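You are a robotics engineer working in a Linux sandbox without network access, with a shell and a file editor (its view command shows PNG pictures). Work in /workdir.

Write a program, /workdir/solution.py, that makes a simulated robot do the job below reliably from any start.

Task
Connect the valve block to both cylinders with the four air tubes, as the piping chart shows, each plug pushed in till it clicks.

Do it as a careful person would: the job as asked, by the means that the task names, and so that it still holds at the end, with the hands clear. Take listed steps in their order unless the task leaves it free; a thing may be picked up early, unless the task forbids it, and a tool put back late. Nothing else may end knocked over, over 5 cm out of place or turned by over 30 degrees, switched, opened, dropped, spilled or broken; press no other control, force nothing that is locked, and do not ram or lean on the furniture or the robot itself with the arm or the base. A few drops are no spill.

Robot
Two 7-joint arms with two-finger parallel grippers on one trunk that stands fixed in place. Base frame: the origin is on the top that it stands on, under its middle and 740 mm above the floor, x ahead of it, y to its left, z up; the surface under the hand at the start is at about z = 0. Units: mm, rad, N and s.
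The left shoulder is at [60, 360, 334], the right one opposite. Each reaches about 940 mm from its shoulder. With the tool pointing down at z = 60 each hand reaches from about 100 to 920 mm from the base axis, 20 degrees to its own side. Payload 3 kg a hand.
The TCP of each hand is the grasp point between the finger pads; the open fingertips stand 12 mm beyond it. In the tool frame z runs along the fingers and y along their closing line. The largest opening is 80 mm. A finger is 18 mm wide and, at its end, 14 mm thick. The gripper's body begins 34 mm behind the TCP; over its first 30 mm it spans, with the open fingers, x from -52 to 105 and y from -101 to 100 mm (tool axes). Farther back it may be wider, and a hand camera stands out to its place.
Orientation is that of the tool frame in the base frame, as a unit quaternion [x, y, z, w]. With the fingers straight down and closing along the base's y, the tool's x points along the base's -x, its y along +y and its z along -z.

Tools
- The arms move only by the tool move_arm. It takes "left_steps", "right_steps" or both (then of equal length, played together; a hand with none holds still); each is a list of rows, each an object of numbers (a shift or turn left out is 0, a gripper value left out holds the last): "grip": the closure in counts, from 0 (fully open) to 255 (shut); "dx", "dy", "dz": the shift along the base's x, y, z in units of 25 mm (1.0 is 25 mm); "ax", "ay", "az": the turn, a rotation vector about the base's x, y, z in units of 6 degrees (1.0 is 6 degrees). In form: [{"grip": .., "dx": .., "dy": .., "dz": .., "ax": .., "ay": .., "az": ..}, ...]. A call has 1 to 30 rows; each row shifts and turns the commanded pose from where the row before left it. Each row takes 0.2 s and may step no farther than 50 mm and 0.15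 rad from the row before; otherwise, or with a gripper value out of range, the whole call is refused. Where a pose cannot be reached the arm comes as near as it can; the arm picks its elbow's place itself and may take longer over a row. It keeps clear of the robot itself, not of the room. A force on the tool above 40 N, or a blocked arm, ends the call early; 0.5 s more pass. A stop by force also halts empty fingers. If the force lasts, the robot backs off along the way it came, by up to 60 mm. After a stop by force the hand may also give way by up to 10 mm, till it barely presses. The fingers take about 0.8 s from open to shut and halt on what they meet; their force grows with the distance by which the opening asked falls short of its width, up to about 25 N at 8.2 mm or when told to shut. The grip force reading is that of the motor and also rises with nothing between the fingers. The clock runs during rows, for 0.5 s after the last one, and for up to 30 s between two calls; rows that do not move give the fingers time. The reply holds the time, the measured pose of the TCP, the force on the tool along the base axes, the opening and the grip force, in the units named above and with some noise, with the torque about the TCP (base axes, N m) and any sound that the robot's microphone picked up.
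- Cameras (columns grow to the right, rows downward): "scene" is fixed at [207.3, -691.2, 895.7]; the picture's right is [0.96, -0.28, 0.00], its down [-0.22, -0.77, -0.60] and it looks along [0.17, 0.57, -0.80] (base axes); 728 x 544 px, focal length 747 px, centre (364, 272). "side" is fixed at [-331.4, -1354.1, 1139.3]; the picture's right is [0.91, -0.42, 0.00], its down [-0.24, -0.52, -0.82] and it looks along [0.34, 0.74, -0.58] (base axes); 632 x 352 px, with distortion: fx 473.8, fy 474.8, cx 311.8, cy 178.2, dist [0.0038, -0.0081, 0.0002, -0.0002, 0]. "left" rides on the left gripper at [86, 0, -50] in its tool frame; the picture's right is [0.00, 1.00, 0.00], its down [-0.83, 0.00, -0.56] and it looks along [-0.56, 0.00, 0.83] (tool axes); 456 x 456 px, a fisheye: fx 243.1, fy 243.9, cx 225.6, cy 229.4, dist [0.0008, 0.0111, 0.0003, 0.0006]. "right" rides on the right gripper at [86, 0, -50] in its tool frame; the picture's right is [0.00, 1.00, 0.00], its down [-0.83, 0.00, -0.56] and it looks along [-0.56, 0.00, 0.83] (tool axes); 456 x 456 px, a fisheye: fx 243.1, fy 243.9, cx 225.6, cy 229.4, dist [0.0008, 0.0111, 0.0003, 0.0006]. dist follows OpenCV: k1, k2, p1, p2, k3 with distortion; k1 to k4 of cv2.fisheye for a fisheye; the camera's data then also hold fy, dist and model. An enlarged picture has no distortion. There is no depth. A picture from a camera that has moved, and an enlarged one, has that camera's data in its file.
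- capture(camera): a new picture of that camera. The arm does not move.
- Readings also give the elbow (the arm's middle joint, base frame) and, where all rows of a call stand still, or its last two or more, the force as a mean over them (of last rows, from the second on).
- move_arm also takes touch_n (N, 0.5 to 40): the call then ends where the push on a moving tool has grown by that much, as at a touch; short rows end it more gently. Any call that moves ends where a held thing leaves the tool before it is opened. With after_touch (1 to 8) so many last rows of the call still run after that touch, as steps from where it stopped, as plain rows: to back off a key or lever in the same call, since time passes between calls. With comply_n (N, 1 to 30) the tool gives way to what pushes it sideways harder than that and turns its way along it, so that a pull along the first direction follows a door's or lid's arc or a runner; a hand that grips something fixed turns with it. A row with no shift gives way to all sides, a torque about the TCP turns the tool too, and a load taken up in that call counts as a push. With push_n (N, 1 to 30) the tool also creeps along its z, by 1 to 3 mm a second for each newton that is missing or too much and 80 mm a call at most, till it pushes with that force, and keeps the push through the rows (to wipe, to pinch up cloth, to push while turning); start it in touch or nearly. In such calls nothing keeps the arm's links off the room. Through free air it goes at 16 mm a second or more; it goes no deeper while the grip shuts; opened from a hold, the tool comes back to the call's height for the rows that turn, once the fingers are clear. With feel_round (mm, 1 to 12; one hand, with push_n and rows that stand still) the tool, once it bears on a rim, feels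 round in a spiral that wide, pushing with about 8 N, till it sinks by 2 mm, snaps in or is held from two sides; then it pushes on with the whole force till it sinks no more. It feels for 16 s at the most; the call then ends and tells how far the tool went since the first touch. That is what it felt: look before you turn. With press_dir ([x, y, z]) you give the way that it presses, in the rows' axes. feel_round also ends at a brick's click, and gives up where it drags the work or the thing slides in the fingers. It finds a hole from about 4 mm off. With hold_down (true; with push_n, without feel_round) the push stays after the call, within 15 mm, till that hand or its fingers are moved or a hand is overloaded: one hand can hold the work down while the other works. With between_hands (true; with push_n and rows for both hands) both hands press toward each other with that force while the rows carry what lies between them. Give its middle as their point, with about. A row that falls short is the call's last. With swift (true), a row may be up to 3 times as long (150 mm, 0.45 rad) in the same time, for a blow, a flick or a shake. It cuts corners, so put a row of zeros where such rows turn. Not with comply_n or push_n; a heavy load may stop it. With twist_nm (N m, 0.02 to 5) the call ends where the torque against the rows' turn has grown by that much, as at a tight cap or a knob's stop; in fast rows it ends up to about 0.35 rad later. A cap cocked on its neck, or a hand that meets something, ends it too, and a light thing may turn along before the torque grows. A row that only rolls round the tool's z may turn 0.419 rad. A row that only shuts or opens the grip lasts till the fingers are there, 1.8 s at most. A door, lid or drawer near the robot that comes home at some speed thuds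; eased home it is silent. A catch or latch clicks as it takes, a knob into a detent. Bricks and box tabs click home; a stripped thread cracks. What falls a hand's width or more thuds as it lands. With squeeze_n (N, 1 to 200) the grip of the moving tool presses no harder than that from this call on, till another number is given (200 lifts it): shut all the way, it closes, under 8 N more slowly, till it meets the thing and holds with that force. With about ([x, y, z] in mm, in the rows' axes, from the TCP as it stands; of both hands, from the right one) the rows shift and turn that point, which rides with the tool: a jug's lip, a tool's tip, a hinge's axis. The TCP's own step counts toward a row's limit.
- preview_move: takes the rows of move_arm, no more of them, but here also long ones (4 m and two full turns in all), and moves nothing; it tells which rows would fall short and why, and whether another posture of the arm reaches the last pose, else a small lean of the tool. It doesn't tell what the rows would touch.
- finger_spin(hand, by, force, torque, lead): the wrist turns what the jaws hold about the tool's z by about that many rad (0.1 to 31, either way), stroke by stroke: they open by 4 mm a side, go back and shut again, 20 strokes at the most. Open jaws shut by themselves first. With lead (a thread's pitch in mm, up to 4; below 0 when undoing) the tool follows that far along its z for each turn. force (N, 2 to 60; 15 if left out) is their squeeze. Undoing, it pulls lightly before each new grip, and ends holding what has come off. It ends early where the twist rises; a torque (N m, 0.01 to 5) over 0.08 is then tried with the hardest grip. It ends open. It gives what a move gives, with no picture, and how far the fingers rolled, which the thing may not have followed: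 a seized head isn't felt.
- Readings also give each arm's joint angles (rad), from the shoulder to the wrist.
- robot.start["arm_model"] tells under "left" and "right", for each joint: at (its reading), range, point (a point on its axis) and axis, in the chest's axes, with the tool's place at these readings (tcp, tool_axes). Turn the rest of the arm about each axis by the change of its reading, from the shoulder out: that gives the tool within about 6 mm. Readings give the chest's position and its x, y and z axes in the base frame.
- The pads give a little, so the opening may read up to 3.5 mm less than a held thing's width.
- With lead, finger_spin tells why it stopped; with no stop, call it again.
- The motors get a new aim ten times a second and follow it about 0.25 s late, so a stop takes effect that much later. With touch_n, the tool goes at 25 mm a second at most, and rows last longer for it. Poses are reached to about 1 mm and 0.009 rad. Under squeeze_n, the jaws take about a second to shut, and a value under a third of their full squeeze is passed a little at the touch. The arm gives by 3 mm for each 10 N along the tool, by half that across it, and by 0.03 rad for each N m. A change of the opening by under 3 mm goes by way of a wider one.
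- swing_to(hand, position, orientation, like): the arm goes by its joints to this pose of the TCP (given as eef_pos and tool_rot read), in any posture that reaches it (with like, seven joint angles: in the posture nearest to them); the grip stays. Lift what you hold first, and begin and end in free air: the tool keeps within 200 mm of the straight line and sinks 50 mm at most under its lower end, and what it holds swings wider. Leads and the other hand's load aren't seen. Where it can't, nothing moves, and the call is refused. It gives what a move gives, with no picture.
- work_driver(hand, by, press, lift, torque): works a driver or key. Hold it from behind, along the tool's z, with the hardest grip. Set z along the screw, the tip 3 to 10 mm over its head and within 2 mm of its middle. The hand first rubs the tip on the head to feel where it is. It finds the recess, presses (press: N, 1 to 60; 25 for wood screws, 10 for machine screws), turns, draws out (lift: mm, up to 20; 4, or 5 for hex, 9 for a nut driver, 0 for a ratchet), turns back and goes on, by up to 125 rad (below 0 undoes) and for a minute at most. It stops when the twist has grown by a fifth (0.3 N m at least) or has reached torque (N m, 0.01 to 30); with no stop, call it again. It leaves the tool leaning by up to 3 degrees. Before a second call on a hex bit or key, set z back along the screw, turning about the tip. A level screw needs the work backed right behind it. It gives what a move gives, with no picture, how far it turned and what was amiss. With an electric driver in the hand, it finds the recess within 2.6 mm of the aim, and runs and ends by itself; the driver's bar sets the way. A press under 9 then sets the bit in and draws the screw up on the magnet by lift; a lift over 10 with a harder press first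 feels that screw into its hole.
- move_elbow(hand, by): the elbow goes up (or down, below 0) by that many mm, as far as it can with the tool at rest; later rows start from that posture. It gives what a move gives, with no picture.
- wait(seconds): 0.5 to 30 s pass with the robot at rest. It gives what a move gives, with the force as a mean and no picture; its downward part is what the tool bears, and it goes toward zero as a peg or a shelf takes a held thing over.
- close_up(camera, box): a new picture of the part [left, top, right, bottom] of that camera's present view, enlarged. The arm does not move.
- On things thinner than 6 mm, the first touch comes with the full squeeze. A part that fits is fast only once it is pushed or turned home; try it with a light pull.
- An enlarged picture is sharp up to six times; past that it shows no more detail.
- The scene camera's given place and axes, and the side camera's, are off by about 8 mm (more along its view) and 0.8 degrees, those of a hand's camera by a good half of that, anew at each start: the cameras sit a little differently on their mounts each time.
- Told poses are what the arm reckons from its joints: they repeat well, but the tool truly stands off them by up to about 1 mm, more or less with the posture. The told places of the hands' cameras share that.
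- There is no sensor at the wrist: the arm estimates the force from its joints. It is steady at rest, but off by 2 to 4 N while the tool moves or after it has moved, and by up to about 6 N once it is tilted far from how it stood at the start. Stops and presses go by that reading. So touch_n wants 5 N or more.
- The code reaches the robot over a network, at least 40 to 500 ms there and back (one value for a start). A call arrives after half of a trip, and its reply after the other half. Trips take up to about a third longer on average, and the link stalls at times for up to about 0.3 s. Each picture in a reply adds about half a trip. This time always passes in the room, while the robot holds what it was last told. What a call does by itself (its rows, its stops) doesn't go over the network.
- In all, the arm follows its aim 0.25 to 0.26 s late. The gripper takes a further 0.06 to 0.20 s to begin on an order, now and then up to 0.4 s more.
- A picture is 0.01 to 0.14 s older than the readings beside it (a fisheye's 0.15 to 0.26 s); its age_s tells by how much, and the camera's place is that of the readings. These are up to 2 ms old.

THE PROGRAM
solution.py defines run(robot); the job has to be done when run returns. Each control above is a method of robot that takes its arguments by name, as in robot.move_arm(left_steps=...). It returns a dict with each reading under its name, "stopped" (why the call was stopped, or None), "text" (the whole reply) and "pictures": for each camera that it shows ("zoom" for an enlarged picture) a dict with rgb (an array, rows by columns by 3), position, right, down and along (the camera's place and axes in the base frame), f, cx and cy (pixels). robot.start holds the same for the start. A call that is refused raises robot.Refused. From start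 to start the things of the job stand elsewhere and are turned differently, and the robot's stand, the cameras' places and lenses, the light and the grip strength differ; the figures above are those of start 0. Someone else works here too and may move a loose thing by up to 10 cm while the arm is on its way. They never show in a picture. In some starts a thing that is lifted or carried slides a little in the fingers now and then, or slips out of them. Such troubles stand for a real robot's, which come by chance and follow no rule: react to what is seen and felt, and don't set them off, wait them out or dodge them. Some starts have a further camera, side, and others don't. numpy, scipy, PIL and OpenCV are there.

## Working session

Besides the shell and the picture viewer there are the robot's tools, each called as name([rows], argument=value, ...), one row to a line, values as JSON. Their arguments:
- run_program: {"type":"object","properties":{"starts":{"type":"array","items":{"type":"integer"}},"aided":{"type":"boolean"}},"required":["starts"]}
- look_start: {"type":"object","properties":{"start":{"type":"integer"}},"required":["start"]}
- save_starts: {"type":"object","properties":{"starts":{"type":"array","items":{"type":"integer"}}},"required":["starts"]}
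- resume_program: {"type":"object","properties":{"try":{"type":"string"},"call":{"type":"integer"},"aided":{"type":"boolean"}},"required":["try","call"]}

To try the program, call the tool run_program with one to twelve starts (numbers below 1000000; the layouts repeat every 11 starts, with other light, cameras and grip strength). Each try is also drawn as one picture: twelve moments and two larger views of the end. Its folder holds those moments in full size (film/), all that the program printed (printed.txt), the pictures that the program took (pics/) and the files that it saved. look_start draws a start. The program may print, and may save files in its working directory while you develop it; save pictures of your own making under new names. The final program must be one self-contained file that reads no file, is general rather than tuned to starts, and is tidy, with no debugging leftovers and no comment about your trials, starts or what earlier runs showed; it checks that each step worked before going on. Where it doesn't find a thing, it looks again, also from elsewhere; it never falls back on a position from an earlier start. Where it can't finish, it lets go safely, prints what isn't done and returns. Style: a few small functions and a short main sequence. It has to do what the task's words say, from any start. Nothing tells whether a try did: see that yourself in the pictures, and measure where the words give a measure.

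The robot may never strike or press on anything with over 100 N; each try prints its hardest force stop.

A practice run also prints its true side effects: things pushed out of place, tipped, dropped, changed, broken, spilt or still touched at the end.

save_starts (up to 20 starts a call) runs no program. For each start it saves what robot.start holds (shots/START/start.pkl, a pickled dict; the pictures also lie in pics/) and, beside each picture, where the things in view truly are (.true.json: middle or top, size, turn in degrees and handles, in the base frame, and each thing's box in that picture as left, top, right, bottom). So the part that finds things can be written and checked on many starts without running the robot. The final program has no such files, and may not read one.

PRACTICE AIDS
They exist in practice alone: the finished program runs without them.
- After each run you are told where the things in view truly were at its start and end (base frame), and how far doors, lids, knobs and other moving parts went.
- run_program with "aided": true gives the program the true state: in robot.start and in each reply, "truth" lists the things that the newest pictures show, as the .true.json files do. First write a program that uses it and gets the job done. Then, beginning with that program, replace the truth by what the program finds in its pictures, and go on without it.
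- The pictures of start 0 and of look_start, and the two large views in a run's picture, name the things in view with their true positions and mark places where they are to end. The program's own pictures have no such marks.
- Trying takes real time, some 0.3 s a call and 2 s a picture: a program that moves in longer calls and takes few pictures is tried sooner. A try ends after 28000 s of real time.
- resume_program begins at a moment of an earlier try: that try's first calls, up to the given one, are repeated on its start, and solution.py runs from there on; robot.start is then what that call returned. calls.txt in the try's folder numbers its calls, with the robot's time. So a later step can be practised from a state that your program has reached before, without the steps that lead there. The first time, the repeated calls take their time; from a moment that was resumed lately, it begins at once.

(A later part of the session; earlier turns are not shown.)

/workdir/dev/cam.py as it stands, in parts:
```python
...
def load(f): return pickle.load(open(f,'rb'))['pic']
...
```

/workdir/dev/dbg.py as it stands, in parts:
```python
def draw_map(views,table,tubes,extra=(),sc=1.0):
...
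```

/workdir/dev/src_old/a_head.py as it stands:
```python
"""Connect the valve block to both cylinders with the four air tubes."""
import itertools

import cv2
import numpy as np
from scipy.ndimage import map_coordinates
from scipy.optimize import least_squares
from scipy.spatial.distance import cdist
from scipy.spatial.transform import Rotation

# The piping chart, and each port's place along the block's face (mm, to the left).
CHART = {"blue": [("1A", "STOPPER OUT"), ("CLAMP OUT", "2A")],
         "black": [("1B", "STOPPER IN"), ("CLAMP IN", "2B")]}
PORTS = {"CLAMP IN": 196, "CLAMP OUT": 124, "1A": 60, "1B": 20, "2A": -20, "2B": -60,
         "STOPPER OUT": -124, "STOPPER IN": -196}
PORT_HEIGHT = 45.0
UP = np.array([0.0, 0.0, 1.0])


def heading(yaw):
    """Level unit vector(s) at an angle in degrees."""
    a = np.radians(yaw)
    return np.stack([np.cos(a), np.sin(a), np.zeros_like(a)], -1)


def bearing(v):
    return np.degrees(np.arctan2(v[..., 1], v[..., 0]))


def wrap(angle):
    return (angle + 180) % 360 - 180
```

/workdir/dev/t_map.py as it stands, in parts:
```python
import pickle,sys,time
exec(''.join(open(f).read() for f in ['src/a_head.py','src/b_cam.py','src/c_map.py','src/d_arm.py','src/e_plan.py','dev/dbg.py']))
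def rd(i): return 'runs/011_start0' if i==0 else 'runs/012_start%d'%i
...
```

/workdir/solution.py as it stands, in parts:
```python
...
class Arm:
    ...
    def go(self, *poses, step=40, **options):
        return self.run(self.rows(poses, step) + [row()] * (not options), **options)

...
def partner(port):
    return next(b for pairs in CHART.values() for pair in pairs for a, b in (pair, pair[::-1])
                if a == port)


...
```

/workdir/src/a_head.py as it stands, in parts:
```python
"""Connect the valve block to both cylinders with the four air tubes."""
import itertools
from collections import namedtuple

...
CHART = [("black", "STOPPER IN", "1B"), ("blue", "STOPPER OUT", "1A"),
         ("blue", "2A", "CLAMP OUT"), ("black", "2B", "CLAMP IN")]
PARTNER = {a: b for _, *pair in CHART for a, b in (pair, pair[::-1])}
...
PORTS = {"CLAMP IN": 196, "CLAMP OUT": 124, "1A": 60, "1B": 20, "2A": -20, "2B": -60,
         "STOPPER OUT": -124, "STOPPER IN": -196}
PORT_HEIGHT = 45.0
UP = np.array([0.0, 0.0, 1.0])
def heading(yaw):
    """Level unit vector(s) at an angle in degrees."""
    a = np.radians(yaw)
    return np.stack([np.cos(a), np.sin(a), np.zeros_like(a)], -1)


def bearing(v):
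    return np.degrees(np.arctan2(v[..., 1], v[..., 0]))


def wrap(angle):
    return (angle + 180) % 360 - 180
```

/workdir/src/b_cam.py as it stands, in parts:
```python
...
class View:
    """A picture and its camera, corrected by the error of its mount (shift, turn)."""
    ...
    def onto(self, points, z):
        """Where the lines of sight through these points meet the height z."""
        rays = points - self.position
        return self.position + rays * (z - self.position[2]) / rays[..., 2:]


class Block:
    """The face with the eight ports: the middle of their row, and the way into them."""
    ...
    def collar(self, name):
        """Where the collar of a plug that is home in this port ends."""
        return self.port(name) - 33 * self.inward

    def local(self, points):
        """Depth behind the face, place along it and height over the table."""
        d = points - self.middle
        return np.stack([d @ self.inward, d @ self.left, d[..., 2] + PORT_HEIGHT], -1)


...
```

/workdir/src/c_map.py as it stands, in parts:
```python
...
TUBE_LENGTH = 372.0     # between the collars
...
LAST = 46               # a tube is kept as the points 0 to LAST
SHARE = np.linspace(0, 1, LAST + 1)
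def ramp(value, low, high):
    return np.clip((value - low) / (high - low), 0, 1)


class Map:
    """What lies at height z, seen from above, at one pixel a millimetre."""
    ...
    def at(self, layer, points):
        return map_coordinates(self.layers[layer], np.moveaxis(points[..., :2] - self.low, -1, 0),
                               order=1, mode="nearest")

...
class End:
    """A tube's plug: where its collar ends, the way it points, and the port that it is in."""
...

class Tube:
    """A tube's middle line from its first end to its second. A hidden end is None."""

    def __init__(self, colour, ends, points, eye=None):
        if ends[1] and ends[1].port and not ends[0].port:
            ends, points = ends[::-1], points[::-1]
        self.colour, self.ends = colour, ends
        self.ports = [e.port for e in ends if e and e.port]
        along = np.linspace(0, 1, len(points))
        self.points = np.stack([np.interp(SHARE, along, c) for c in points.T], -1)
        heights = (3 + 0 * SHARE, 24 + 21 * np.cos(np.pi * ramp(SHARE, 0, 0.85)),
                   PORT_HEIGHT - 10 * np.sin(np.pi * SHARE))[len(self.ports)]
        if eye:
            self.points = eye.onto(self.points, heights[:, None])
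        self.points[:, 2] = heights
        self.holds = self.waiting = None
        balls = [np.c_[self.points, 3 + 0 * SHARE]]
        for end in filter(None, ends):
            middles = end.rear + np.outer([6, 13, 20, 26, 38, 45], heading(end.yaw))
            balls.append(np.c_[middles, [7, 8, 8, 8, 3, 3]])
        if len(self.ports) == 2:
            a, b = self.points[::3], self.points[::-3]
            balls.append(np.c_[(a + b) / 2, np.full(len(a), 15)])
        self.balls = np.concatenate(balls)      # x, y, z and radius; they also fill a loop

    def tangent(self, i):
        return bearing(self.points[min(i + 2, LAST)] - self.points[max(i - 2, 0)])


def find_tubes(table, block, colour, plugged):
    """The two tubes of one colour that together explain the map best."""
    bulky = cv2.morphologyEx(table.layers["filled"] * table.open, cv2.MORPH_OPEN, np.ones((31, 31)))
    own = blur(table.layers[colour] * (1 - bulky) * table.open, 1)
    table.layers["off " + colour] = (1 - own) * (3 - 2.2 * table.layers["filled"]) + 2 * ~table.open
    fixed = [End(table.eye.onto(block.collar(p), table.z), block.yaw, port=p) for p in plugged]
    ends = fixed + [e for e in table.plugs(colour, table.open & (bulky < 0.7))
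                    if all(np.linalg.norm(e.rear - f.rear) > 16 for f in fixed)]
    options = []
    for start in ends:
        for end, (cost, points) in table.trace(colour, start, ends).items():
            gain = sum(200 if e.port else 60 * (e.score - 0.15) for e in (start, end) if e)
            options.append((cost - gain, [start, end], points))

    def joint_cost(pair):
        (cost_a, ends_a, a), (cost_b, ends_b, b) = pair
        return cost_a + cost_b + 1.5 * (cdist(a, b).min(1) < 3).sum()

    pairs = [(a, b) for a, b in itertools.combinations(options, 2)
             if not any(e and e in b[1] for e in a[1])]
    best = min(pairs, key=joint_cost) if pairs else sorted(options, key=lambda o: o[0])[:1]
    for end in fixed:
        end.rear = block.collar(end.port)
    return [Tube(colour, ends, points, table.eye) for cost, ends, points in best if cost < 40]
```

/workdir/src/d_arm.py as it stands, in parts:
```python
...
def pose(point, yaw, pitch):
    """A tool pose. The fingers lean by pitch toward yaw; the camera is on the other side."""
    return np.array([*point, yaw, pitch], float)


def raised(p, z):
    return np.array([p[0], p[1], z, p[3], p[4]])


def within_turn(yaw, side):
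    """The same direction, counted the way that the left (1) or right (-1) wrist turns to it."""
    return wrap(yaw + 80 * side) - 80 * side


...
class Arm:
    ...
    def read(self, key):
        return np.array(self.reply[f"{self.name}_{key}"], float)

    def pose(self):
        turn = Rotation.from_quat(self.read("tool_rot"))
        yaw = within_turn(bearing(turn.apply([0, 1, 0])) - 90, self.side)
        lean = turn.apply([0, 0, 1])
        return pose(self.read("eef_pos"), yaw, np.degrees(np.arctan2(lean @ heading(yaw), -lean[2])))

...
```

```bash
cd /workdir && python - <<'EOF'
s=open('src/a_head.py').read()
s=s.replace('import itertools\n','import functools\nimport heapq\nimport itertools\n')
open('src/a_head.py','w').write(s)
s=open('src/c_map.py').read()
a=s.index('class Tube:'); b=s.index('def find_tubes')
s=s[:a]+'''class Tube:
    """A tube's middle line from its first end to its second, a loose one first. A hidden end is None."""

    def __init__(self, ends, points, colour=None, eye=None):
        if ends[0] and ends[0].port:
            ends, points = ends[::-1], points[::-1]
        self.ends, self.colour = ends, colour
        self.ports = [e.port for e in ends if e and e.port]
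        along = np.linspace(0, 1, len(points))
        self.points = np.stack([np.interp(SHARE, along, c) for c in points.T], -1)
        heights = (3 + 0 * SHARE, 24 - 21 * np.cos(np.pi * ramp(SHARE, 0.15, 1)),
                   PORT_HEIGHT - 10 * np.sin(np.pi * SHARE))[len(self.ports)]
        if eye:
            self.points = eye.onto(self.points, heights[:, None])
        self.points[:, 2] = heights
        balls = [np.c_[self.points, 3 + 0 * SHARE]]
        for end in filter(None, ends):
            middles = end.rear + np.outer([6, 13, 20, 26, 38, 45], heading(end.yaw))
            balls.append(np.c_[middles, [7, 8, 8, 8, 3, 3]])
        if len(self.ports) == 2:
            inside = (self.points + self.points[::-1])[:LAST // 2 - 3:2] / 2
            balls.append(np.c_[inside, np.full(len(inside), 15)])
        self.balls = np.concatenate(balls)      # x, y, z and radius; they also fill a loop


'''+s[b:]
s=s.replace("Tube(colour, ends, points, table.eye)","Tube(ends, points, colour, table.eye)")
open('src/c_map.py','w').write(s)
EOF
cat > src/e_grip.py <<'EOF'
# ---------------------------------------------------------------- holds and ways

PITCH = 20.0            # lean of the fingers on a plug, which keeps the hand off the valves
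ON_PLUG = 11.5          # how far ahead of the collar's end a plug is gripped
OPENING = {"plug": 22, "tube": 14, "rake": 0}
NEVER = 50.0            # the cost of what can't be done; a move costs about 1
HAND = np.array([(x, y, z) for y in np.linspace(-102, 102, 13)
                 for x, z in ((-20, -34), (20, -34), (-30, -60), (30, -60))]
                + [(x, y * side, z) for side in (-1, 1) for x, y, z in
                   ((-52, 16, -42), (-31, 16, -42), (72, 12, -44), (105, 12, -44), (105, 12, -80),
                    (-12, 30, -22), (12, 30, -22), (-9, 16, 12), (9, 16, 12))])
# The holds that every tube offers: a row for each end, by kind, steps from that end, and pitch.
KIND, STEPS, LEAN = (np.array([column, column]) for column in zip(
    ("plug", 0, PITCH), ("plug", 0, 0),
    *[("tube", i, pitch) for i in range(2, LAST // 2, 2) for pitch in (PITCH, 0)],
    *[("rake", i, -38) for i in range(5, LAST // 2, 3)]))
AT = np.array([STEPS[0], LAST - STEPS[1]])
OVERHANG = STEPS * TUBE_LENGTH / LAST


def on_table(point, yaw, pitch):
    """The pose(s) over a point at which the fingertips just clear the table."""
    lean = np.radians(np.abs(pitch))
    height = 12 * np.cos(lean) + 9 * np.sin(lean) + 1.3
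    return np.stack([point[..., 0], point[..., 1], height, yaw, pitch], -1)


def at_port(block, port, gap, grip):
    """The pose, this far from the face, that lines up a plug which was taken with this grip."""
    return pose(block.port(port) - gap * block.inward + (grip[2] - 7) * UP, block.yaw, grip[4])


def arm_for(poses):
    """The left arm (1) works with the fingers turned to the right, and the right arm (-1) to the left."""
    return np.where(poses[..., 3] < 0, 1, -1)


def hand_points(poses, points):
    ahead, lean = heading(poses[..., 3]), np.radians(poses[..., 4:])
    axes = [-np.cos(lean) * ahead - np.sin(lean) * UP, heading(poses[..., 3] + 90),
            np.sin(lean) * ahead - np.cos(lean) * UP]
    return poses[..., None, :3] + np.asarray(points, float) @ np.stack(axes, -2)


def reach_margin(poses):
    """Roughly how far (mm) low poses stay inside the room that the robot's own body leaves."""
    sides = arm_for(poses)
    points = hand_points(poses, [(0, y, -70) for y in range(-80, 81, 40)] + [(58, 0, -70), (0, 0, -197)])
    points = points[..., 0] + 1j * points[..., 1] * sides[..., None]
    hand, wrist = points[..., :-1], points[..., -1]
    x, y, _, yaw, pitch = np.moveaxis(poses, -1, 0)
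    forearm = np.max([x - 158, y * sides + 60, -182 - y * sides, 2 * abs(abs(yaw) - 90) - 50, 100 - 10 * pitch], 0)
    return np.min([abs(hand + 11).min(-1) - 86, abs(wrist + 80) - 175,
                   abs(hand - (60 - 360j)).min(-1) - 147, abs(wrist - (60 - 360j)) - 190,
                   abs(wrist - (60 + 360j)) - 269, forearm, 3 * forearm], 0)


def grips_on(tube, block):
    """The poses of a tube's holds, and which of them exist."""
    points = tube.points[AT]
    toward_end = tube.points[np.maximum(AT - 2, 0)] - tube.points[np.minimum(AT + 2, LAST)]
    yaws = wrap(bearing(toward_end) + [[0], [180]])
    depth = block.local(points)[..., 0]
    rake = KIND == "rake"
    exist = ~rake | ((-118 < depth) & (depth < -20) & (not tube.ports))
    points[rake] += np.minimum(11, -17 - depth[rake, None]) * block.inward
    yaws[rake] = block.yaw + np.where(points[rake][:, 1] > 0, 180, -180)
    for k, end in enumerate(tube.ends):
        if end is None:
            exist[k, :2] = False
        elif end.port:
            exist[k] = False
        else:
            points[k, :2], yaws[k, :2] = end.rear + ON_PLUG * heading(end.yaw), end.yaw
    return on_table(points, yaws, LEAN), exist


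def finger_room(kind, grips, balls):
    """For each grip, how far (mm) the fingers stay from these balls."""
    plug, rake = kind[:, None] == "plug", kind[:, None] == "rake"
    ahead, aside = (way @ balls[:, :3].T - (way * grips[:, :3]).sum(1, keepdims=True)
                    for way in (heading(grips[:, 3]), heading(grips[:, 3] + 90)))
    high = balls[:, 2] > 16
    behind = np.where(rake, -1, -10 - 0.8 * high * grips[:, 4:]) - ahead
    front = np.where(rake, grips[:, :1] - 170, 13)
    width = np.select([plug, rake], [OPENING["plug"], 4], OPENING["tube"]) / 2 + 14
    room = np.maximum(np.maximum(behind, ahead - front), abs(aside) - width)
    before_plug = np.maximum(np.maximum(behind, ahead - 33), abs(aside) - 4)
    return (np.where(plug, np.minimum(room, before_plug), room) - balls[:, 3] - 6 * high).min(1)


def way_to(grip):
    return [pose([max(grip[0], 190), grip[1], 200], *grip[3:]), raised(grip, 130)]


def way_up(low, top, side):
    """The way on which a tube's long tail leaves the table with little sliding. Reversed, it lands."""
    way = [raised(low, 110)]
    for share, height in ((0.05, 0.25), (0.22, 0.44), (0.47, 0.61), (0.73, 0.74), (1, 0.85), (1, 1)):
        p = raised(low + share * (top - low), max(110, height * top[2]))
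        p[0] = max(p[0], np.interp(p[2], [200, 340], [168, 130]))
        p[1] = side * min(side * p[1], np.interp(p[2], [200, 280, 390], [40, 70, 160]))
        if p[2] > 230 and side * p[3] < -45:
            p[1] = side * max(side * p[1], -160 - max(p[0] - 170, 0))
        way.append(p)
    return way


def way_over(grip, tail, far_from, far_to, put):
    """Lift a loose tube till its tail hangs free, and lay it down again from its far plug on."""
    side = arm_for(grip)
    lift = np.clip((grip[:2] + far_from[:2]) / 2, [170, -130], [230, 130])
    land = far_to.rear - (0.3 * tail - 48) * heading(far_to.yaw)
    up = way_up(grip, pose([*lift, tail + 30], *grip[3:]), side)
    down = way_up(put, pose([*land[:2], tail + 30], within_turn(far_to.yaw + 180, side), put[4]), side)
    return up + down[::-1] + [put]


def way_across(grip, put, height):
    """Carry the free end of a tube that is fast in a port."""
    return [raised(grip, height), pose([max(grip[0], 175), grip[1], height], *grip[3:]),
            pose([max(put[0], 175), put[1], height], *put[3:]), raised(put, height), put]


# ---------------------------------------------------------------- how tubes will lie

def laid(points, port=None):
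    """A tube along these points, its second end loose or in a port."""
    ends = [End(points[i] * [1, 1, 0] + 7 * UP, bearing(points[i] - points[j]))
            for i, j in ((0, 1), (LAST, LAST - 1))]
    if port:
        ends[1] = End(points[LAST], ends[1].yaw, port=port)
    return Tube(ends, points)


def straight(side, near, far):
    """A tube as an arm lays it across the table, with its ends this far ahead of the robot."""
    along = heading(side * np.degrees(np.arccos((far - near) / TUBE_LENGTH)))
    return laid([near, -196 * side, 0] + np.outer(SHARE, along) * TUBE_LENGTH)


def bent(block, port, load):
    """The curve of a tube that is fast in a port, held by its free plug's friction on the table."""
    angles, bend = [0.0], 0.0
    for _ in range(LAST - 1):
        bend += load * np.sin(angles[-1] - np.radians(97)) / LAST
        angles.append(angles[-1] + bend / LAST)
    turns = np.degrees(np.array(angles[::-1]) - angles[-1]) * np.sign(PORTS[port] - PORTS[PARTNER[port]])
    steps = np.r_[[0 * UP], heading(block.yaw + 180 + turns) * TUBE_LENGTH / LAST]
    return laid((block.collar(port) + steps.cumsum(0))[::-1], port)


def looped(block, port):
    """Roughly the loop that a tube makes from a port to its partner."""
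    a, b = block.collar(port), block.collar(PARTNER[port])
    angle = np.pi * SHARE[:, None]
    depth = (186 - 0.29 * np.linalg.norm(b - a)) * np.abs(np.sin(angle)) ** 0.7
    points = (a + b) / 2 + (a - b) / 2 * np.cos(angle) * (1 + 0.4 * np.sin(angle)) - depth * block.inward
    return Tube([End(a, block.yaw, port=port), End(b, block.yaw, port=PARTNER[port])], points)


def raked(tube, at, stroke):
    """A tube after one of its points has been dragged, so that it swings about its far end."""
    reach = np.linalg.norm(tube.points - tube.points[0 if at > LAST / 2 else LAST], axis=1)
    return laid(tube.points + np.outer(np.minimum(reach / reach[at], 1.1), stroke))


LINES = [straight(side, near, far) for side in (1, -1) for far in (120, 150, 200)
         for near in (60, 80, 100, 120, 140, 175, 205)]


EOF
cat > src/f_plan.py <<'EOF'
# ---------------------------------------------------------------- choosing the next move

# A step of a plan: the tube with this number, taken by this hold, comes to lie like after.
Step = namedtuple("Step", "cost number hold after")
# A step made ready for an arm: grip, go along way, then push the plug into port or let go.
Move = namedtuple("Move", "kind colour grip way port")


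class Holds:
    """Grips of these kinds, and what each costs whatever the other tubes do."""

    def __init__(self, kind, grips, cost):
        self.kind, self.grips, self.cost = kind, grips, cost


class Planner:
    """Searches for the cheapest steps from the tubes as they are seen to four loops."""

    def __init__(self, table, block, tubes, setbacks):
        self.table, self.block, self.tubes, self.setbacks = table, block, tuple(tubes), setbacks
        brass = cv2.morphologyEx(table.layers["brass"], cv2.MORPH_OPEN, np.ones((9, 9))) > 0.5
        bulky = cv2.morphologyEx(table.layers["filled"] * table.open * table.seen, cv2.MORPH_OPEN,
                                 np.ones((41, 41))) > 0.7
        tops = np.select([bulky, brass, ~table.seen], [175.0, 42.0, 55.0], -50.0)
        tops[[0, -1]] = tops[:, [0, -1]] = 55.0
        table.layers["top"] = cv2.dilate(tops, np.ones((11, 11)))
        table.layers["gap"] = cv2.distanceTransform((~brass).astype(np.uint8), cv2.DIST_L2, 3)
        self.lines = [line for line in LINES if table.at("gap", line.balls).min() > 30]
        self.bends = {port: [bent(block, port, load) for load in np.arange(2.25, 5.3, 0.25)] for port in PORTS}
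        self.loops = {port: looped(block, port) for port in PORTS}
        for name in ("holds", "crowding", "landings", "rake"):
            setattr(self, name, functools.cache(getattr(self, name)))

    def awkwardness(self, poses):
        """The cost of low poses for their nearness to the robot, the block and other things."""
        points = hand_points(poses, HAND)
        depth, along, z = np.moveaxis(self.block.local(points), -1, 0)
        top = self.table.at("top", points)
        for front, width, height in ((-9, 255, 7), (-2, 262, 83), (1, 62, 109), (22, 62, 132)):
            top = np.maximum(top, np.where((depth > front) & (abs(along) < width), height, -50))
        margin = reach_margin(poses)
        cost = 0.6 * ramp(-margin, -25, 0) + 10 * ramp(-margin, 0, 25) + NEVER * ((z < top).any(-1) | (margin < -25))
        for place, weight in self.setbacks:
            cost += weight * (abs(poses - place).max(-1) < 12)
        return cost

    def hazard(self, before, after):
        """The cost of a tube's sliding from one place to another near things that it could upset."""
        gaps = self.table.at("gap", np.linspace(before, before * 0 + after, 9)).min(1)
        return max(0, min(gaps[0], 45) - gaps.min()) / 8

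    def holds(self, tube):
        grips, exist = grips_on(tube, self.block)
        cost = self.awkwardness(grips) + NEVER * ~exist + OVERHANG / 500 * (KIND == "tube")
        return Holds(KIND, grips, cost + self.hazard(tube.points, [200, 0, 0]) * (KIND != "rake"))

    def landings(self, ports):
        """The holds on the free plug of a tube that has just gone into one of these ports."""
        holds = [self.holds(tube) for port in ports for tube in self.bends[port]]
        return Holds(np.array(["plug"] * len(holds)), np.array([h.grips[0, 0] for h in holds]),
                     np.array([h.cost[0, 0] for h in holds]))

    def crowding(self, holds, other):
        """For each hold, the cost of another tube's being near the fingers or under the hand."""
        cost, usable = np.zeros(holds.cost.shape), holds.cost < NEVER
        room = finger_room(holds.kind[usable], holds.grips[usable], other.balls)
        cost[usable] = 0.4 * ramp(-room, -25, -4) + (6 + 3 * len(other.ports)) * ramp(-room, -4, 5)
        if other.ports:
            depth, along, z = np.moveaxis(self.block.local(hand_points(holds.grips, HAND)), -1, 0)
            for port in other.ports:
                cost += NEVER * ((depth > -46) & (abs(along - PORTS[port]) < 14) & (z < 57)).any(-1)
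        return cost

    def costs(self, holds, others, most=np.inf):
        return holds.cost + sum(np.minimum(self.crowding(holds, other), most) for other in others)

    def next_pair(self, tubes):
        """The colour and ports that the next loose tube goes to; none while one is half connected."""
        filled = {port for tube in tubes for port in tube.ports}
        loose = {seen.colour for seen, tube in zip(self.tubes, tubes) if not tube.ports}
        if all(PARTNER[port] in filled for port in filled):
            for colour, *ports in CHART:
                if colour in loose and not filled & set(ports):
                    return colour, tuple(ports)
        return None, ()

    def guess(self, tubes):
        """About how many moves are still needed, besides plugging in."""
        colour, ports = self.next_pair(tubes)
        total, landing = 0, []
        for seen, tube in zip(self.tubes, tubes):
            others = [other for other in tubes if other is not tube]
            if len(tube.ports) < 2:
                further = np.where(KIND == "rake", 2.5, (KIND == "tube") | (LEAN == 0))
                total += min((self.costs(self.holds(tube), others, 1.3) + further).min(), 8)
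            if seen.colour == colour and not tube.ports:
                landing.append(min(self.costs(self.landings(ports), others, 1.3).min(), 8))
        return total + min(landing, default=0)

    def plugging(self, grips, port, turn):
        """The cost of each hold for putting its plug into a port, turning left (1) or right (-1)."""
        clear_of_valves = (LEAN == PITCH) | (abs(PORTS[port]) > 170)
        in_reach = (LEAN == 0) | (arm_for(grips) * self.block.port(port)[1] > -315)
        fits = (KIND == "plug") & (grips[..., 3] * turn < 30) & clear_of_valves & in_reach
        return np.where(fits, 0.1 * (LEAN == 0), NEVER)

    def rake(self, tube, hold):
        """Where a rake's stroke ends, how the tube lies then, and what that costs."""
        grip = self.holds(tube).grips[hold]
        stroke = -(self.block.local(grip[:3])[0] + 135) * self.block.inward
        stop, after = on_table(grip[:3] + stroke, grip[3], -25), raked(tube, AT[hold], stroke)
        cost = self.awkwardness(stop) + self.hazard(tube.points, after.points) + abs(OVERHANG[hold] - 90) / 250
        return stop, after, cost

    def steps(self, tubes):
        """The steps that this arrangement allows, each with its easiest hold."""
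        colour, ports = self.next_pair(tubes)
        filled = [port for tube in tubes for port in tube.ports]
        price = 1 + 0.04 * len(filled)
        for number, tube in enumerate(tubes):
            if len(tube.ports) == 2:
                continue
            others = tubes[:number] + tubes[number + 1:]
            grips, costs = self.holds(tube).grips, self.costs(self.holds(tube), others)
            choices = []
            if tube.ports and PARTNER[tube.ports[0]] not in filled:
                port = PARTNER[tube.ports[0]]
                turn = np.sign(PORTS[tube.ports[0]] - PORTS[port])
                choices.append((self.plugging(grips, port, turn), self.loops[port]))
            elif not tube.ports and self.tubes[number].colour == colour:
                for port, side in zip(ports, (1, -1)):
                    extra = self.plugging(grips, port, side) + NEVER * (arm_for(grips) != side)
                    choices += [(extra, after) for after in self.bends[port]]
            for after in self.bends[tube.ports[0]] if tube.ports else self.lines:
                if after not in tubes:
                    puts = self.holds(after)
                    unfit = (KIND == "rake") | (arm_for(grips) != arm_for(puts.grips[0]))
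                    choices.append((price + 0.6 * self.costs(puts, others)[0] + NEVER * unfit, after))
            for extra, after in choices:
                hold = divmod((costs + extra).argmin(), KIND.shape[1])
                yield Step((costs + extra)[hold], number, hold, after)
            for hold in zip(*np.nonzero((KIND == "rake") & (costs < NEVER))):
                _, after, extra = self.rake(tube, hold)
                yield Step(costs[hold] + extra + price + bool(filled), number, hold, after)

    def first_step(self, barred):
        """The first step of the best plan that a short search finds, or None."""
        queue, visited, order = [(0, 0, 0, self.tubes, None)], set(), itertools.count(1)
        best = (np.inf, 0, None)
        while queue and len(visited) < 120:
            rank, _, spent, tubes, first = heapq.heappop(queue)
            open_ends = sum(2 - len(tube.ports) for tube in tubes)
            if first:
                best = min(best, (rank + open_ends, len(visited), first))
            if not open_ends:
                return first
            if tubes in visited:
                continue
            visited.add(tubes)
            entries = []
            for step in self.steps(tubes):
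                if step.cost < 12 and (first or step[1:] not in barred):
                    after = tubes[:step.number] + (step.after,) + tubes[step.number + 1:]
                    left = 1.3 * self.guess(after) + 0.6 * sum(2 - len(tube.ports) for tube in after)
                    entries.append((spent + step.cost + left, next(order), spent + step.cost, after, first or step))
            for number in range(len(tubes)):
                for entry in sorted(e for e in entries if e[3][number] is not tubes[number])[:4]:
                    heapq.heappush(queue, entry)
        return best[2]

    def move(self, step):
        tube, hold, after = self.tubes[step.number], step.hold, step.after
        kind, grip = KIND[hold], self.holds(tube).grips[hold]
        port = next((p for p in after.ports if p not in tube.ports), None)
        if port:
            put = at_port(self.block, port, 48, grip)
        else:
            put = self.holds(after).grips[0, hold[1]] + [0, 0, 4, 0, 0]
        if kind == "rake":
            way = [self.rake(tube, hold)[0]]
        elif tube.ports:
            way = way_across(grip, put, 115 + 0.3 * OVERHANG[hold])
        else:
            way = way_over(grip, TUBE_LENGTH + 55 - OVERHANG[hold], tube.points[LAST * (1 - hold[0])],
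                           after.ends[0 if port else 1], put)
        return Move(kind, tube.colour, grip, way, port)


EOF
cat > dev/t_plan.py <<'EOF'
import pickle,sys,time,glob,os,copy
exec(''.join(open(f).read() for f in sorted(glob.glob('src/[a-f]*.py'))+['dev/dbg.py']))
np.set_printoptions(precision=0,suppress=True,linewidth=160)
def rd(i): return 'runs/011_start0' if i==0 else 'runs/012_start%d'%i
L=lambda f: pickle.load(open(f,'rb'))['pic']
cal=pickle.load(open('dev/cal.pkl','rb'))
for i in map(int,sys.argv[2:]):
    h=sys.argv[1]
    block=Block(cal[i,h][0])
    views=[View(L(rd(i)+'/%s_z%d.pkl'%(h,k)),cal[i,h][1]) for k in range(3)]
    table=Map(views,block,6,(-60,-500),(350,380))
    tubes=[t for c in ('blue','black') for t in find_tubes(table,block,c,[])]
    ims=[]; print('layout',i)
    for n in range(24):
        if all(len(t.ports)==2 for t in tubes): break
        t0=time.time()
        P=Planner(table,block,tubes,[]); s=P.first_step(())
        if not s: print('   none'); break
        m=P.move(s); k=s.number
        kind='FINISH' if len(s.after.ports)==2 else 'START' if m.port else 'rake' if m.kind=='rake' else 'bend' if tubes[k].ports else 'relay'
        if kind!='FINISH' or s.cost>0.5:
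            print('  %-6s %s%d V %.1f c%.1f'%(kind,m.colour[:3],k,P.guess(P.tubes),s.cost),m.kind,AT[s.hold],m.grip,m.port or m.way[-1],'ends',*[e.rear[:2] for e in s.after.ends],'%.1fs'%(time.time()-t0))
            ims.append(draw_map(views,table,tubes+[s.after],[[p[:3] for p in m.way]],0.45))
        tubes=list(tubes); tubes[k]=copy.copy(s.after); tubes[k].colour=m.colour
    print('   %d cycles'%n)
    while len(ims)%4: ims.append(0*ims[0])
    cv2.imwrite('v/P%d.png'%i,np.vstack([np.hstack(ims[j:j+4]) for j in range(0,len(ims),4)]))
EOF
export OMP_NUM_THREADS=1 OPENBLAS_NUM_THREADS=1; (python dev/t_plan.py l 0 1 2 > v/p0.txt 2>&1 &  python dev/t_plan.py l 3 4 5 > v/p1.txt 2>&1; wait; cat v/p0.txt v/p1.txt)
```

```text
layout 0
  relay  bla3 V 7.7 c1.1 tube 44 [168. 236.  16. 108.  20.] [201. 180.  20.  77.  20.] ends [205. 196.] [ 120. -166.] 2.9s
  rake   blu1 V 6.7 c1.7 rake 20 [ 264.  -94.   16. -180.  -38.] [ 189.  -94.   16. -180.  -25.] ends [213.  61.] [ 203. -297.] 2.3s
  relay  blu1 V 4.9 c1.3 plug 0 [218.  71.  16.  64.  20.] [141. 207.  20.  87.  20.] ends [140. 196.] [ 120. -175.] 2.6s
  rake   bla2 V 2.7 c1.2 rake 17 [ 281. -135.   16. -180.  -38.] [ 189. -136.   16. -180.  -25.] ends [ 123. -268.] [310.  99.] 2.6s
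  relay  bla3 V 1.5 c1.0 plug 0 [208. 207.  16.  77.  20.] [205. 207.  20.  89.  20.] ends [205. 196.] [ 200. -176.] 3.0s
  START  bla3 V 2.0 c0.2 plug 46 [ 200. -187.   16.  -91.   20.] STOPPER IN ends [194.  52.] [ 291. -235.] 1.6s
  relay  blu1 V 2.4 c1.1 plug 0 [141. 207.  16.  87.  20.] [138. 207.  20.  99.  20.] ends [140. 196.] [ 200. -171.] 0.8s
  START  blu0 V 2.1 c0.6 plug 46 [  98. -193.   16.  -89.   20.] STOPPER OUT ends [206. 123.] [ 291. -163.] 0.6s
  START  blu1 V 1.6 c0.0 plug 0 [138. 207.  16.  99.  20.] CLAMP OUT ends [  86. -183.] [290.  85.] 0.3s
  relay  bla2 V 1.8 c3.9 tube 2 [ 127. -252.   16. -104.   20.] [  66. -181.   20. -112.   20.] ends [  60. -196.] [200. 149.] 0.2s
  START  bla2 V 0.3 c0.2 plug 0 [  56. -207.   16. -112.   20.] 2B ends [167. 188.] [291. -99.] 0.2s
   15 cycles
layout 1
  relay  bla3 V 9.0 c4.1 tube 42 [ 211. -283.   16. -103.   20.] [ 173. -164.   20.  -86.   20.] ends [ 175. -196.] [150. 175.] 2.6s
  relay  blu1 V 4.9 c1.6 tube 36 [105. 156.  13.  74.   0.] [ 89. 116.  17.  96.   0.] ends [ 80. 196.] [ 120. -174.] 2.7s
  relay  bla3 V 3.8 c1.2 tube 42 [152. 143.  13.  94.   0.] [138. 164.  17.  87.   0.] ends [140. 196.] [ 120. -175.] 2.8s
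  START  bla2 V 2.7 c0.0 plug 0 [ 218. -201.   16.  -94.   20.] STOPPER IN ends [184.  53.] [ 294. -235.] 2.9s
  START  blu1 V 2.5 c0.0 plug 0 [ 79. 207.  16.  96.  20.] 1A ends [  53. -228.] [293.  21.] 2.2s
  rake   blu0 V 3.9 c2.2 rake 32 [251. 130.  16. 180. -38.] [191. 130.  16. 180. -25.] ends [ 273. -127.] [155. 242.] 1.6s
  relay  blu0 V 3.6 c1.7 tube 30 [188. 114.  13. 119.   0.] [203.  67.  17.  89.   0.] ends [205. 196.] [ 200. -176.] 1.4s
  relay  bla3 V 1.4 c1.1 plug 0 [141. 207.  16.  87.  20.] [140. 207.  20.  92.  20.] ends [140. 196.] [ 150. -176.] 1.4s
  relay  blu0 V 1.3 c1.1 plug 0 [205. 207.  16.  89.  20.] [207. 207.  20.  81.  20.] ends [205. 196.] [ 150. -172.] 1.5s
  relay  blu0 V 1.3 c1.1 plug 0 [207. 207.  16.  81.  20.] [207. 207.  20.  81.  20.] ends [205. 196.] [ 150. -172.] 1.3s
  relay  blu0 V 1.3 c1.1 plug 0 [207. 207.  16.  81.  20.] [207. 207.  20.  81.  20.] ends [205. 196.] [ 150. -172.] 1.2s
  relay  blu0 V 1.3 c1.1 plug 0 [207. 207.  16.  81.  20.] [207. 207.  20.  81.  20.] ends [205. 196.] [ 150. -172.] 1.2s
  relay  blu0 V 1.3 c1.1 plug 0 [207. 207.  16.  81.  20.] [207. 207.  20.  81.  20.] ends [205. 196.] [ 150. -172.] 1.1s
  relay  blu0 V 1.3 c1.1 plug 0 [207. 207.  16.  81.  20.] [207. 207.  20.  81.  20.] ends [205. 196.] [ 150. -172.] 1.1s
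  relay  blu0 V 1.3 c1.1 plug 0 [207. 207.  16.  81.  20.] [207. 207.  20.  81.  20.] ends [205. 196.] [ 150. -172.] 1.1s
  relay  blu0 V 1.3 c1.1 plug 0 [207. 207.  16.  81.  20.] [207. 207.  20.  81.  20.] ends [205. 196.] [ 150. -172.] 1.1s
  relay  blu0 V 1.3 c1.1 plug 0 [207. 207.  16.  81.  20.] [207. 207.  20.  81.  20.] ends [205. 196.] [ 150. -172.] 1.1s
  relay  blu0 V 1.3 c1.1 plug 0 [207. 207.  16.  81.  20.] [207. 207.  20.  81.  20.] ends [205. 196.] [ 150. -172.] 1.2s
  relay  blu0 V 1.3 c1.1 plug 0 [207. 207.  16.  81.  20.] [207. 207.  20.  81.  20.] ends [205. 196.] [ 150. -172.] 1.8s
  relay  blu0 V 1.3 c1.1 plug 0 [207. 207.  16.  81.  20.] [207. 207.  20.  81.  20.] ends [205. 196.] [ 150. -172.] 1.3s
  relay  blu0 V 1.3 c1.1 plug 0 [207. 207.  16.  81.  20.] [207. 207.  20.  81.  20.] ends [205. 196.] [ 150. -172.] 1.7s
  relay  blu0 V 1.3 c1.1 plug 0 [207. 207.  16.  81.  20.] [207. 207.  20.  81.  20.] ends [205. 196.] [ 150. -172.] 1.2s
  relay  blu0 V 1.3 c1.1 plug 0 [207. 207.  16.  81.  20.] [207. 207.  20.  81.  20.] ends [205. 196.] [ 150. -172.] 1.3s
   23 cycles
layout 2
  relay  bla2 V 5.5 c1.2 tube 42 [ 199. -232.   16. -102.   20.] [ 205. -164.   20.  -89.   20.] ends [ 205. -196.] [200. 176.] 2.6s
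  START  bla2 V 4.7 c0.1 plug 0 [ 205. -207.   16.  -89.   20.] STOPPER IN ends [208.  50.] [ 292. -236.] 2.0s
  relay  blu0 V 4.1 c1.2 plug 0 [  65. -201.   16. -119.   20.] [  78. -207.   20. -101.   20.] ends [  80. -196.] [150. 169.] 2.3s
  rake   blu1 V 2.7 c2.1 rake 35 [300. 106.  16. 180. -38.] [190. 106.  16. 180. -25.] ends [ 295. -178.] [167. 196.] 0.9s
  START  blu0 V 1.4 c0.0 plug 0 [  78. -207.   16. -101.   20.] STOPPER OUT ends [208. 122.] [ 292. -164.] 0.9s
  relay  bla3 V 0.3 c1.1 plug 0 [100. 211.  16.  98.  20.] [ 58. 207.  20.  99.  20.] ends [ 60. 196.] [ 120. -171.] 1.1s
  START  blu1 V 0.5 c0.0 plug 46 [167. 207.  16.  90.  20.] CLAMP OUT ends [  69. -175.] [292.  84.] 0.4s
  FINISH blu1 V 0.6 c0.6 plug 0 [  67. -186.   16. -104.   20.] 2A ends [292.  84.] [292. -60.] 0.4s
  START  bla3 V 0.2 c0.9 plug 46 [ 122. -182.   16.  -81.   20.] 2B ends [208. 186.] [ 292. -100.] 0.3s
   12 cycles
layout 3
  START  bla2 V 7.6 c0.0 plug 0 [208. 154.  16.  91.  20.] 1B ends [  51. -369.] [ 291. -120.] 1.9s
  rake   bla3 V 7.5 c2.5 rake 41 [281.  41.  16. 180. -38.] [189.  40.  16. 180. -25.] ends [ 306. -291.] [163.  81.] 1.5s
  relay  blu1 V 5.5 c2.0 plug 46 [106. -94.  13. 133.   0.] [205. 207.  17.  89.   0.] ends [205. 196.] [ 200. -176.] 1.5s
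  relay  bla3 V 3.8 c1.7 tube 44 [168.  65.  13. 110.   0.] [143. 180.  17.  99.   0.] ends [140. 196.] [ 200. -171.] 1.7s
  relay  blu1 V 3.0 c1.0 plug 0 [205. 207.  16.  89.  20.] [205. 207.  20.  89.  20.] ends [205. 196.] [ 200. -176.] 1.7s
  relay  blu1 V 3.0 c1.0 plug 0 [205. 207.  16.  89.  20.] [205. 207.  20.  89.  20.] ends [205. 196.] [ 200. -176.] 1.8s
  relay  blu1 V 3.0 c1.0 plug 0 [205. 207.  16.  89.  20.] [205. 207.  20.  89.  20.] ends [205. 196.] [ 200. -176.] 1.8s
  relay  blu1 V 3.0 c1.0 plug 0 [205. 207.  16.  89.  20.] [205. 207.  20.  89.  20.] ends [205. 196.] [ 200. -176.] 1.6s
  relay  blu1 V 3.0 c1.0 plug 0 [205. 207.  16.  89.  20.] [205. 207.  20.  89.  20.] ends [205. 196.] [ 200. -176.] 1.6s
  relay  blu1 V 3.0 c1.0 plug 0 [205. 207.  16.  89.  20.] [205. 207.  20.  89.  20.] ends [205. 196.] [ 200. -176.] 1.5s
  relay  blu1 V 3.0 c1.0 plug 0 [205. 207.  16.  89.  20.] [205. 207.  20.  89.  20.] ends [205. 196.] [ 200. -176.] 1.6s
  relay  blu1 V 3.0 c1.0 plug 0 [205. 207.  16.  89.  20.] [205. 207.  20.  89.  20.] ends [205. 196.] [ 200. -176.] 2.4s
  relay  blu1 V 3.0 c1.0 plug 0 [205. 207.  16.  89.  20.] [205. 207.  20.  89.  20.] ends [205. 196.] [ 200. -176.] 2.4s
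  relay  blu1 V 3.0 c1.0 plug 0 [205. 207.  16.  89.  20.] [205. 207.  20.  89.  20.] ends [205. 196.] [ 200. -176.] 2.4s
  relay  blu1 V 3.0 c1.0 plug 0 [205. 207.  16.  89.  20.] [205. 207.  20.  89.  20.] ends [205. 196.] [ 200. -176.] 2.5s
  relay  blu1 V 3.0 c1.0 plug 0 [205. 207.  16.  89.  20.] [205. 207.  20.  89.  20.] ends [205. 196.] [ 200. -176.] 2.2s
  relay  blu1 V 3.0 c1.0 plug 0 [205. 207.  16.  89.  20.] [205. 207.  20.  89.  20.] ends [205. 196.] [ 200. -176.] 2.1s
  relay  blu1 V 3.0 c1.0 plug 0 [205. 207.  16.  89.  20.] [205. 207.  20.  89.  20.] ends [205. 196.] [ 200. -176.] 2.2s
  relay  blu1 V 3.0 c1.0 plug 0 [205. 207.  16.  89.  20.] [205. 207.  20.  89.  20.] ends [205. 196.] [ 200. -176.] 2.1s
  relay  blu1 V 3.0 c1.0 plug 0 [205. 207.  16.  89.  20.] [205. 207.  20.  89.  20.] ends [205. 196.] [ 200. -176.] 1.5s
  relay  blu1 V 3.0 c1.0 plug 0 [205. 207.  16.  89.  20.] [205. 207.  20.  89.  20.] ends [205. 196.] [ 200. -176.] 2.1s
  relay  blu1 V 3.0 c1.0 plug 0 [205. 207.  16.  89.  20.] [205. 207.  20.  89.  20.] ends [205. 196.] [ 200. -176.] 2.6s
  relay  blu1 V 3.0 c1.0 plug 0 [205. 207.  16.  89.  20.] [205. 207.  20.  89.  20.] ends [205. 196.] [ 200. -176.] 2.7s
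  relay  blu1 V 3.0 c1.0 plug 0 [205. 207.  16.  89.  20.] [205. 207.  20.  89.  20.] ends [205. 196.] [ 200. -176.] 2.2s
   23 cycles
layout 4
  relay  blu1 V 5.9 c1.3 tube 40 [160. 117.  13.  96.   0.] [ 96. 150.  17. 109.   0.] ends [ 80. 196.] [ 200. -156.] 4.1s
  relay  bla3 V 3.7 c1.4 tube 36 [219.  31.  13.  86.   0.] [153. 116.  17.  99.   0.] ends [140. 196.] [ 200. -171.] 4.2s
  relay  bla2 V 2.4 c1.6 tube 12 [ 121. -154.   13.  -85.    0.] [ 141. -101.   17. -102.    0.] ends [ 120. -196.] [200. 167.] 3.9s
  START  bla2 V 1.3 c0.0 plug 0 [ 118. -207.   16. -102.   20.] STOPPER IN ends [208.  51.] [ 293. -235.] 2.8s
  relay  blu0 V 1.6 c3.4 tube 36 [ 205. -240.   13. -115.    0.] [ 106. -119.   17. -109.    0.] ends [  80. -196.] [200. 156.] 2.1s
  START  blu0 V 0.1 c0.0 plug 0 [  76. -207.   16. -109.   20.] STOPPER OUT ends [208. 123.] [ 293. -163.] 1.5s
  relay  bla3 V 0.0 c1.1 plug 0 [138. 207.  16.  99.  20.] [141. 207.  20.  87.  20.] ends [140. 196.] [ 120. -175.] 0.8s
  START  blu1 V 0.0 c0.0 plug 0 [ 76. 207.  16. 109.  20.] CLAMP OUT ends [  70. -175.] [292.  85.] 0.7s
  FINISH blu1 V 0.6 c0.6 plug 0 [  67. -186.   16. -104.   20.] 2A ends [292.  85.] [292. -59.] 0.3s
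  START  bla3 V 0.2 c0.8 plug 46 [ 119. -187.   16.  -93.   20.] 2B ends [207. 187.] [292. -99.] 0.3s
   13 cycles
layout 5
  rake   bla3 V 8.8 c1.3 rake 35 [253.  24.  16. 180. -38.] [190.  24.  16. 180. -25.] ends [ 229. -258.] [175. 113.] 3.0s
  relay  bla3 V 6.8 c1.2 tube 8 [ 216. -193.   13.  -85.    0.] [  84. -136.   17. -112.    0.] ends [  60. -196.] [200. 149.] 2.9s
  rake   blu1 V 5.0 c1.5 rake 26 [ 295. -116.   16. -180.  -38.] [ 191. -117.   16. -180.  -25.] ends [ 279. -328.] [169.  46.] 2.7s
  START  bla3 V 4.1 c0.4 plug 0 [  56. -207.   16. -112.   20.] STOPPER IN ends [208.  49.] [ 294. -236.] 2.2s
  START  blu1 V 3.0 c0.7 plug 46 [170.  57.  16.  86.  20.] 1A ends [  71. -240.] [292.  20.] 1.8s
  relay  blu0 V 3.4 c1.6 plug 46 [ 66. 159.  13.  83.   0.] [205. 207.  17.  89.   0.] ends [205. 196.] [ 200. -176.] 1.3s
  relay  bla2 V 2.1 c1.4 tube 44 [131. 105.  13.  95.   0.] [143. 180.  17.  99.   0.] ends [140. 196.] [ 200. -171.] 1.4s
  relay  blu0 V 1.1 c1.1 plug 0 [205. 207.  16.  89.  20.] [ 78. 207.  20. 101.  20.] ends [ 80. 196.] [ 150. -169.] 1.2s
  relay  blu0 V 1.1 c1.1 plug 0 [ 78. 207.  16. 101.  20.] [ 78. 207.  20. 101.  20.] ends [ 80. 196.] [ 150. -169.] 1.4s
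  relay  blu0 V 1.1 c1.1 plug 0 [ 78. 207.  16. 101.  20.] [ 78. 207.  20. 101.  20.] ends [ 80. 196.] [ 150. -169.] 1.4s
  relay  blu0 V 1.1 c1.1 plug 0 [ 78. 207.  16. 101.  20.] [ 78. 207.  20. 101.  20.] ends [ 80. 196.] [ 150. -169.] 1.4s
  relay  blu0 V 1.1 c1.1 plug 0 [ 78. 207.  16. 101.  20.] [ 78. 207.  20. 101.  20.] ends [ 80. 196.] [ 150. -169.] 1.3s
  relay  blu0 V 1.1 c1.1 plug 0 [ 78. 207.  16. 101.  20.] [ 78. 207.  20. 101.  20.] ends [ 80. 196.] [ 150. -169.] 1.2s
  relay  blu0 V 1.1 c1.1 plug 0 [ 78. 207.  16. 101.  20.] [ 78. 207.  20. 101.  20.] ends [ 80. 196.] [ 150. -169.] 1.2s
  relay  blu0 V 1.1 c1.1 plug 0 [ 78. 207.  16. 101.  20.] [ 78. 207.  20. 101.  20.] ends [ 80. 196.] [ 150. -169.] 1.1s
  relay  blu0 V 1.1 c1.1 plug 0 [ 78. 207.  16. 101.  20.] [ 78. 207.  20. 101.  20.] ends [ 80. 196.] [ 150. -169.] 1.1s
  relay  blu0 V 1.1 c1.1 plug 0 [ 78. 207.  16. 101.  20.] [ 78. 207.  20. 101.  20.] ends [ 80. 196.] [ 150. -169.] 1.1s
  relay  blu0 V 1.1 c1.1 plug 0 [ 78. 207.  16. 101.  20.] [ 78. 207.  20. 101.  20.] ends [ 80. 196.] [ 150. -169.] 1.3s
  relay  blu0 V 1.1 c1.1 plug 0 [ 78. 207.  16. 101.  20.] [ 78. 207.  20. 101.  20.] ends [ 80. 196.] [ 150. -169.] 1.3s
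  relay  blu0 V 1.1 c1.1 plug 0 [ 78. 207.  16. 101.  20.] [ 78. 207.  20. 101.  20.] ends [ 80. 196.] [ 150. -169.] 1.3s
  relay  blu0 V 1.1 c1.1 plug 0 [ 78. 207.  16. 101.  20.] [ 78. 207.  20. 101.  20.] ends [ 80. 196.] [ 150. -169.] 1.1s
  relay  blu0 V 1.1 c1.1 plug 0 [ 78. 207.  16. 101.  20.] [ 78. 207.  20. 101.  20.] ends [ 80. 196.] [ 150. -169.] 1.1s
  relay  blu0 V 1.1 c1.1 plug 0 [ 78. 207.  16. 101.  20.] [ 78. 207.  20. 101.  20.] ends [ 80. 196.] [ 150. -169.] 1.1s
   23 cycles
```

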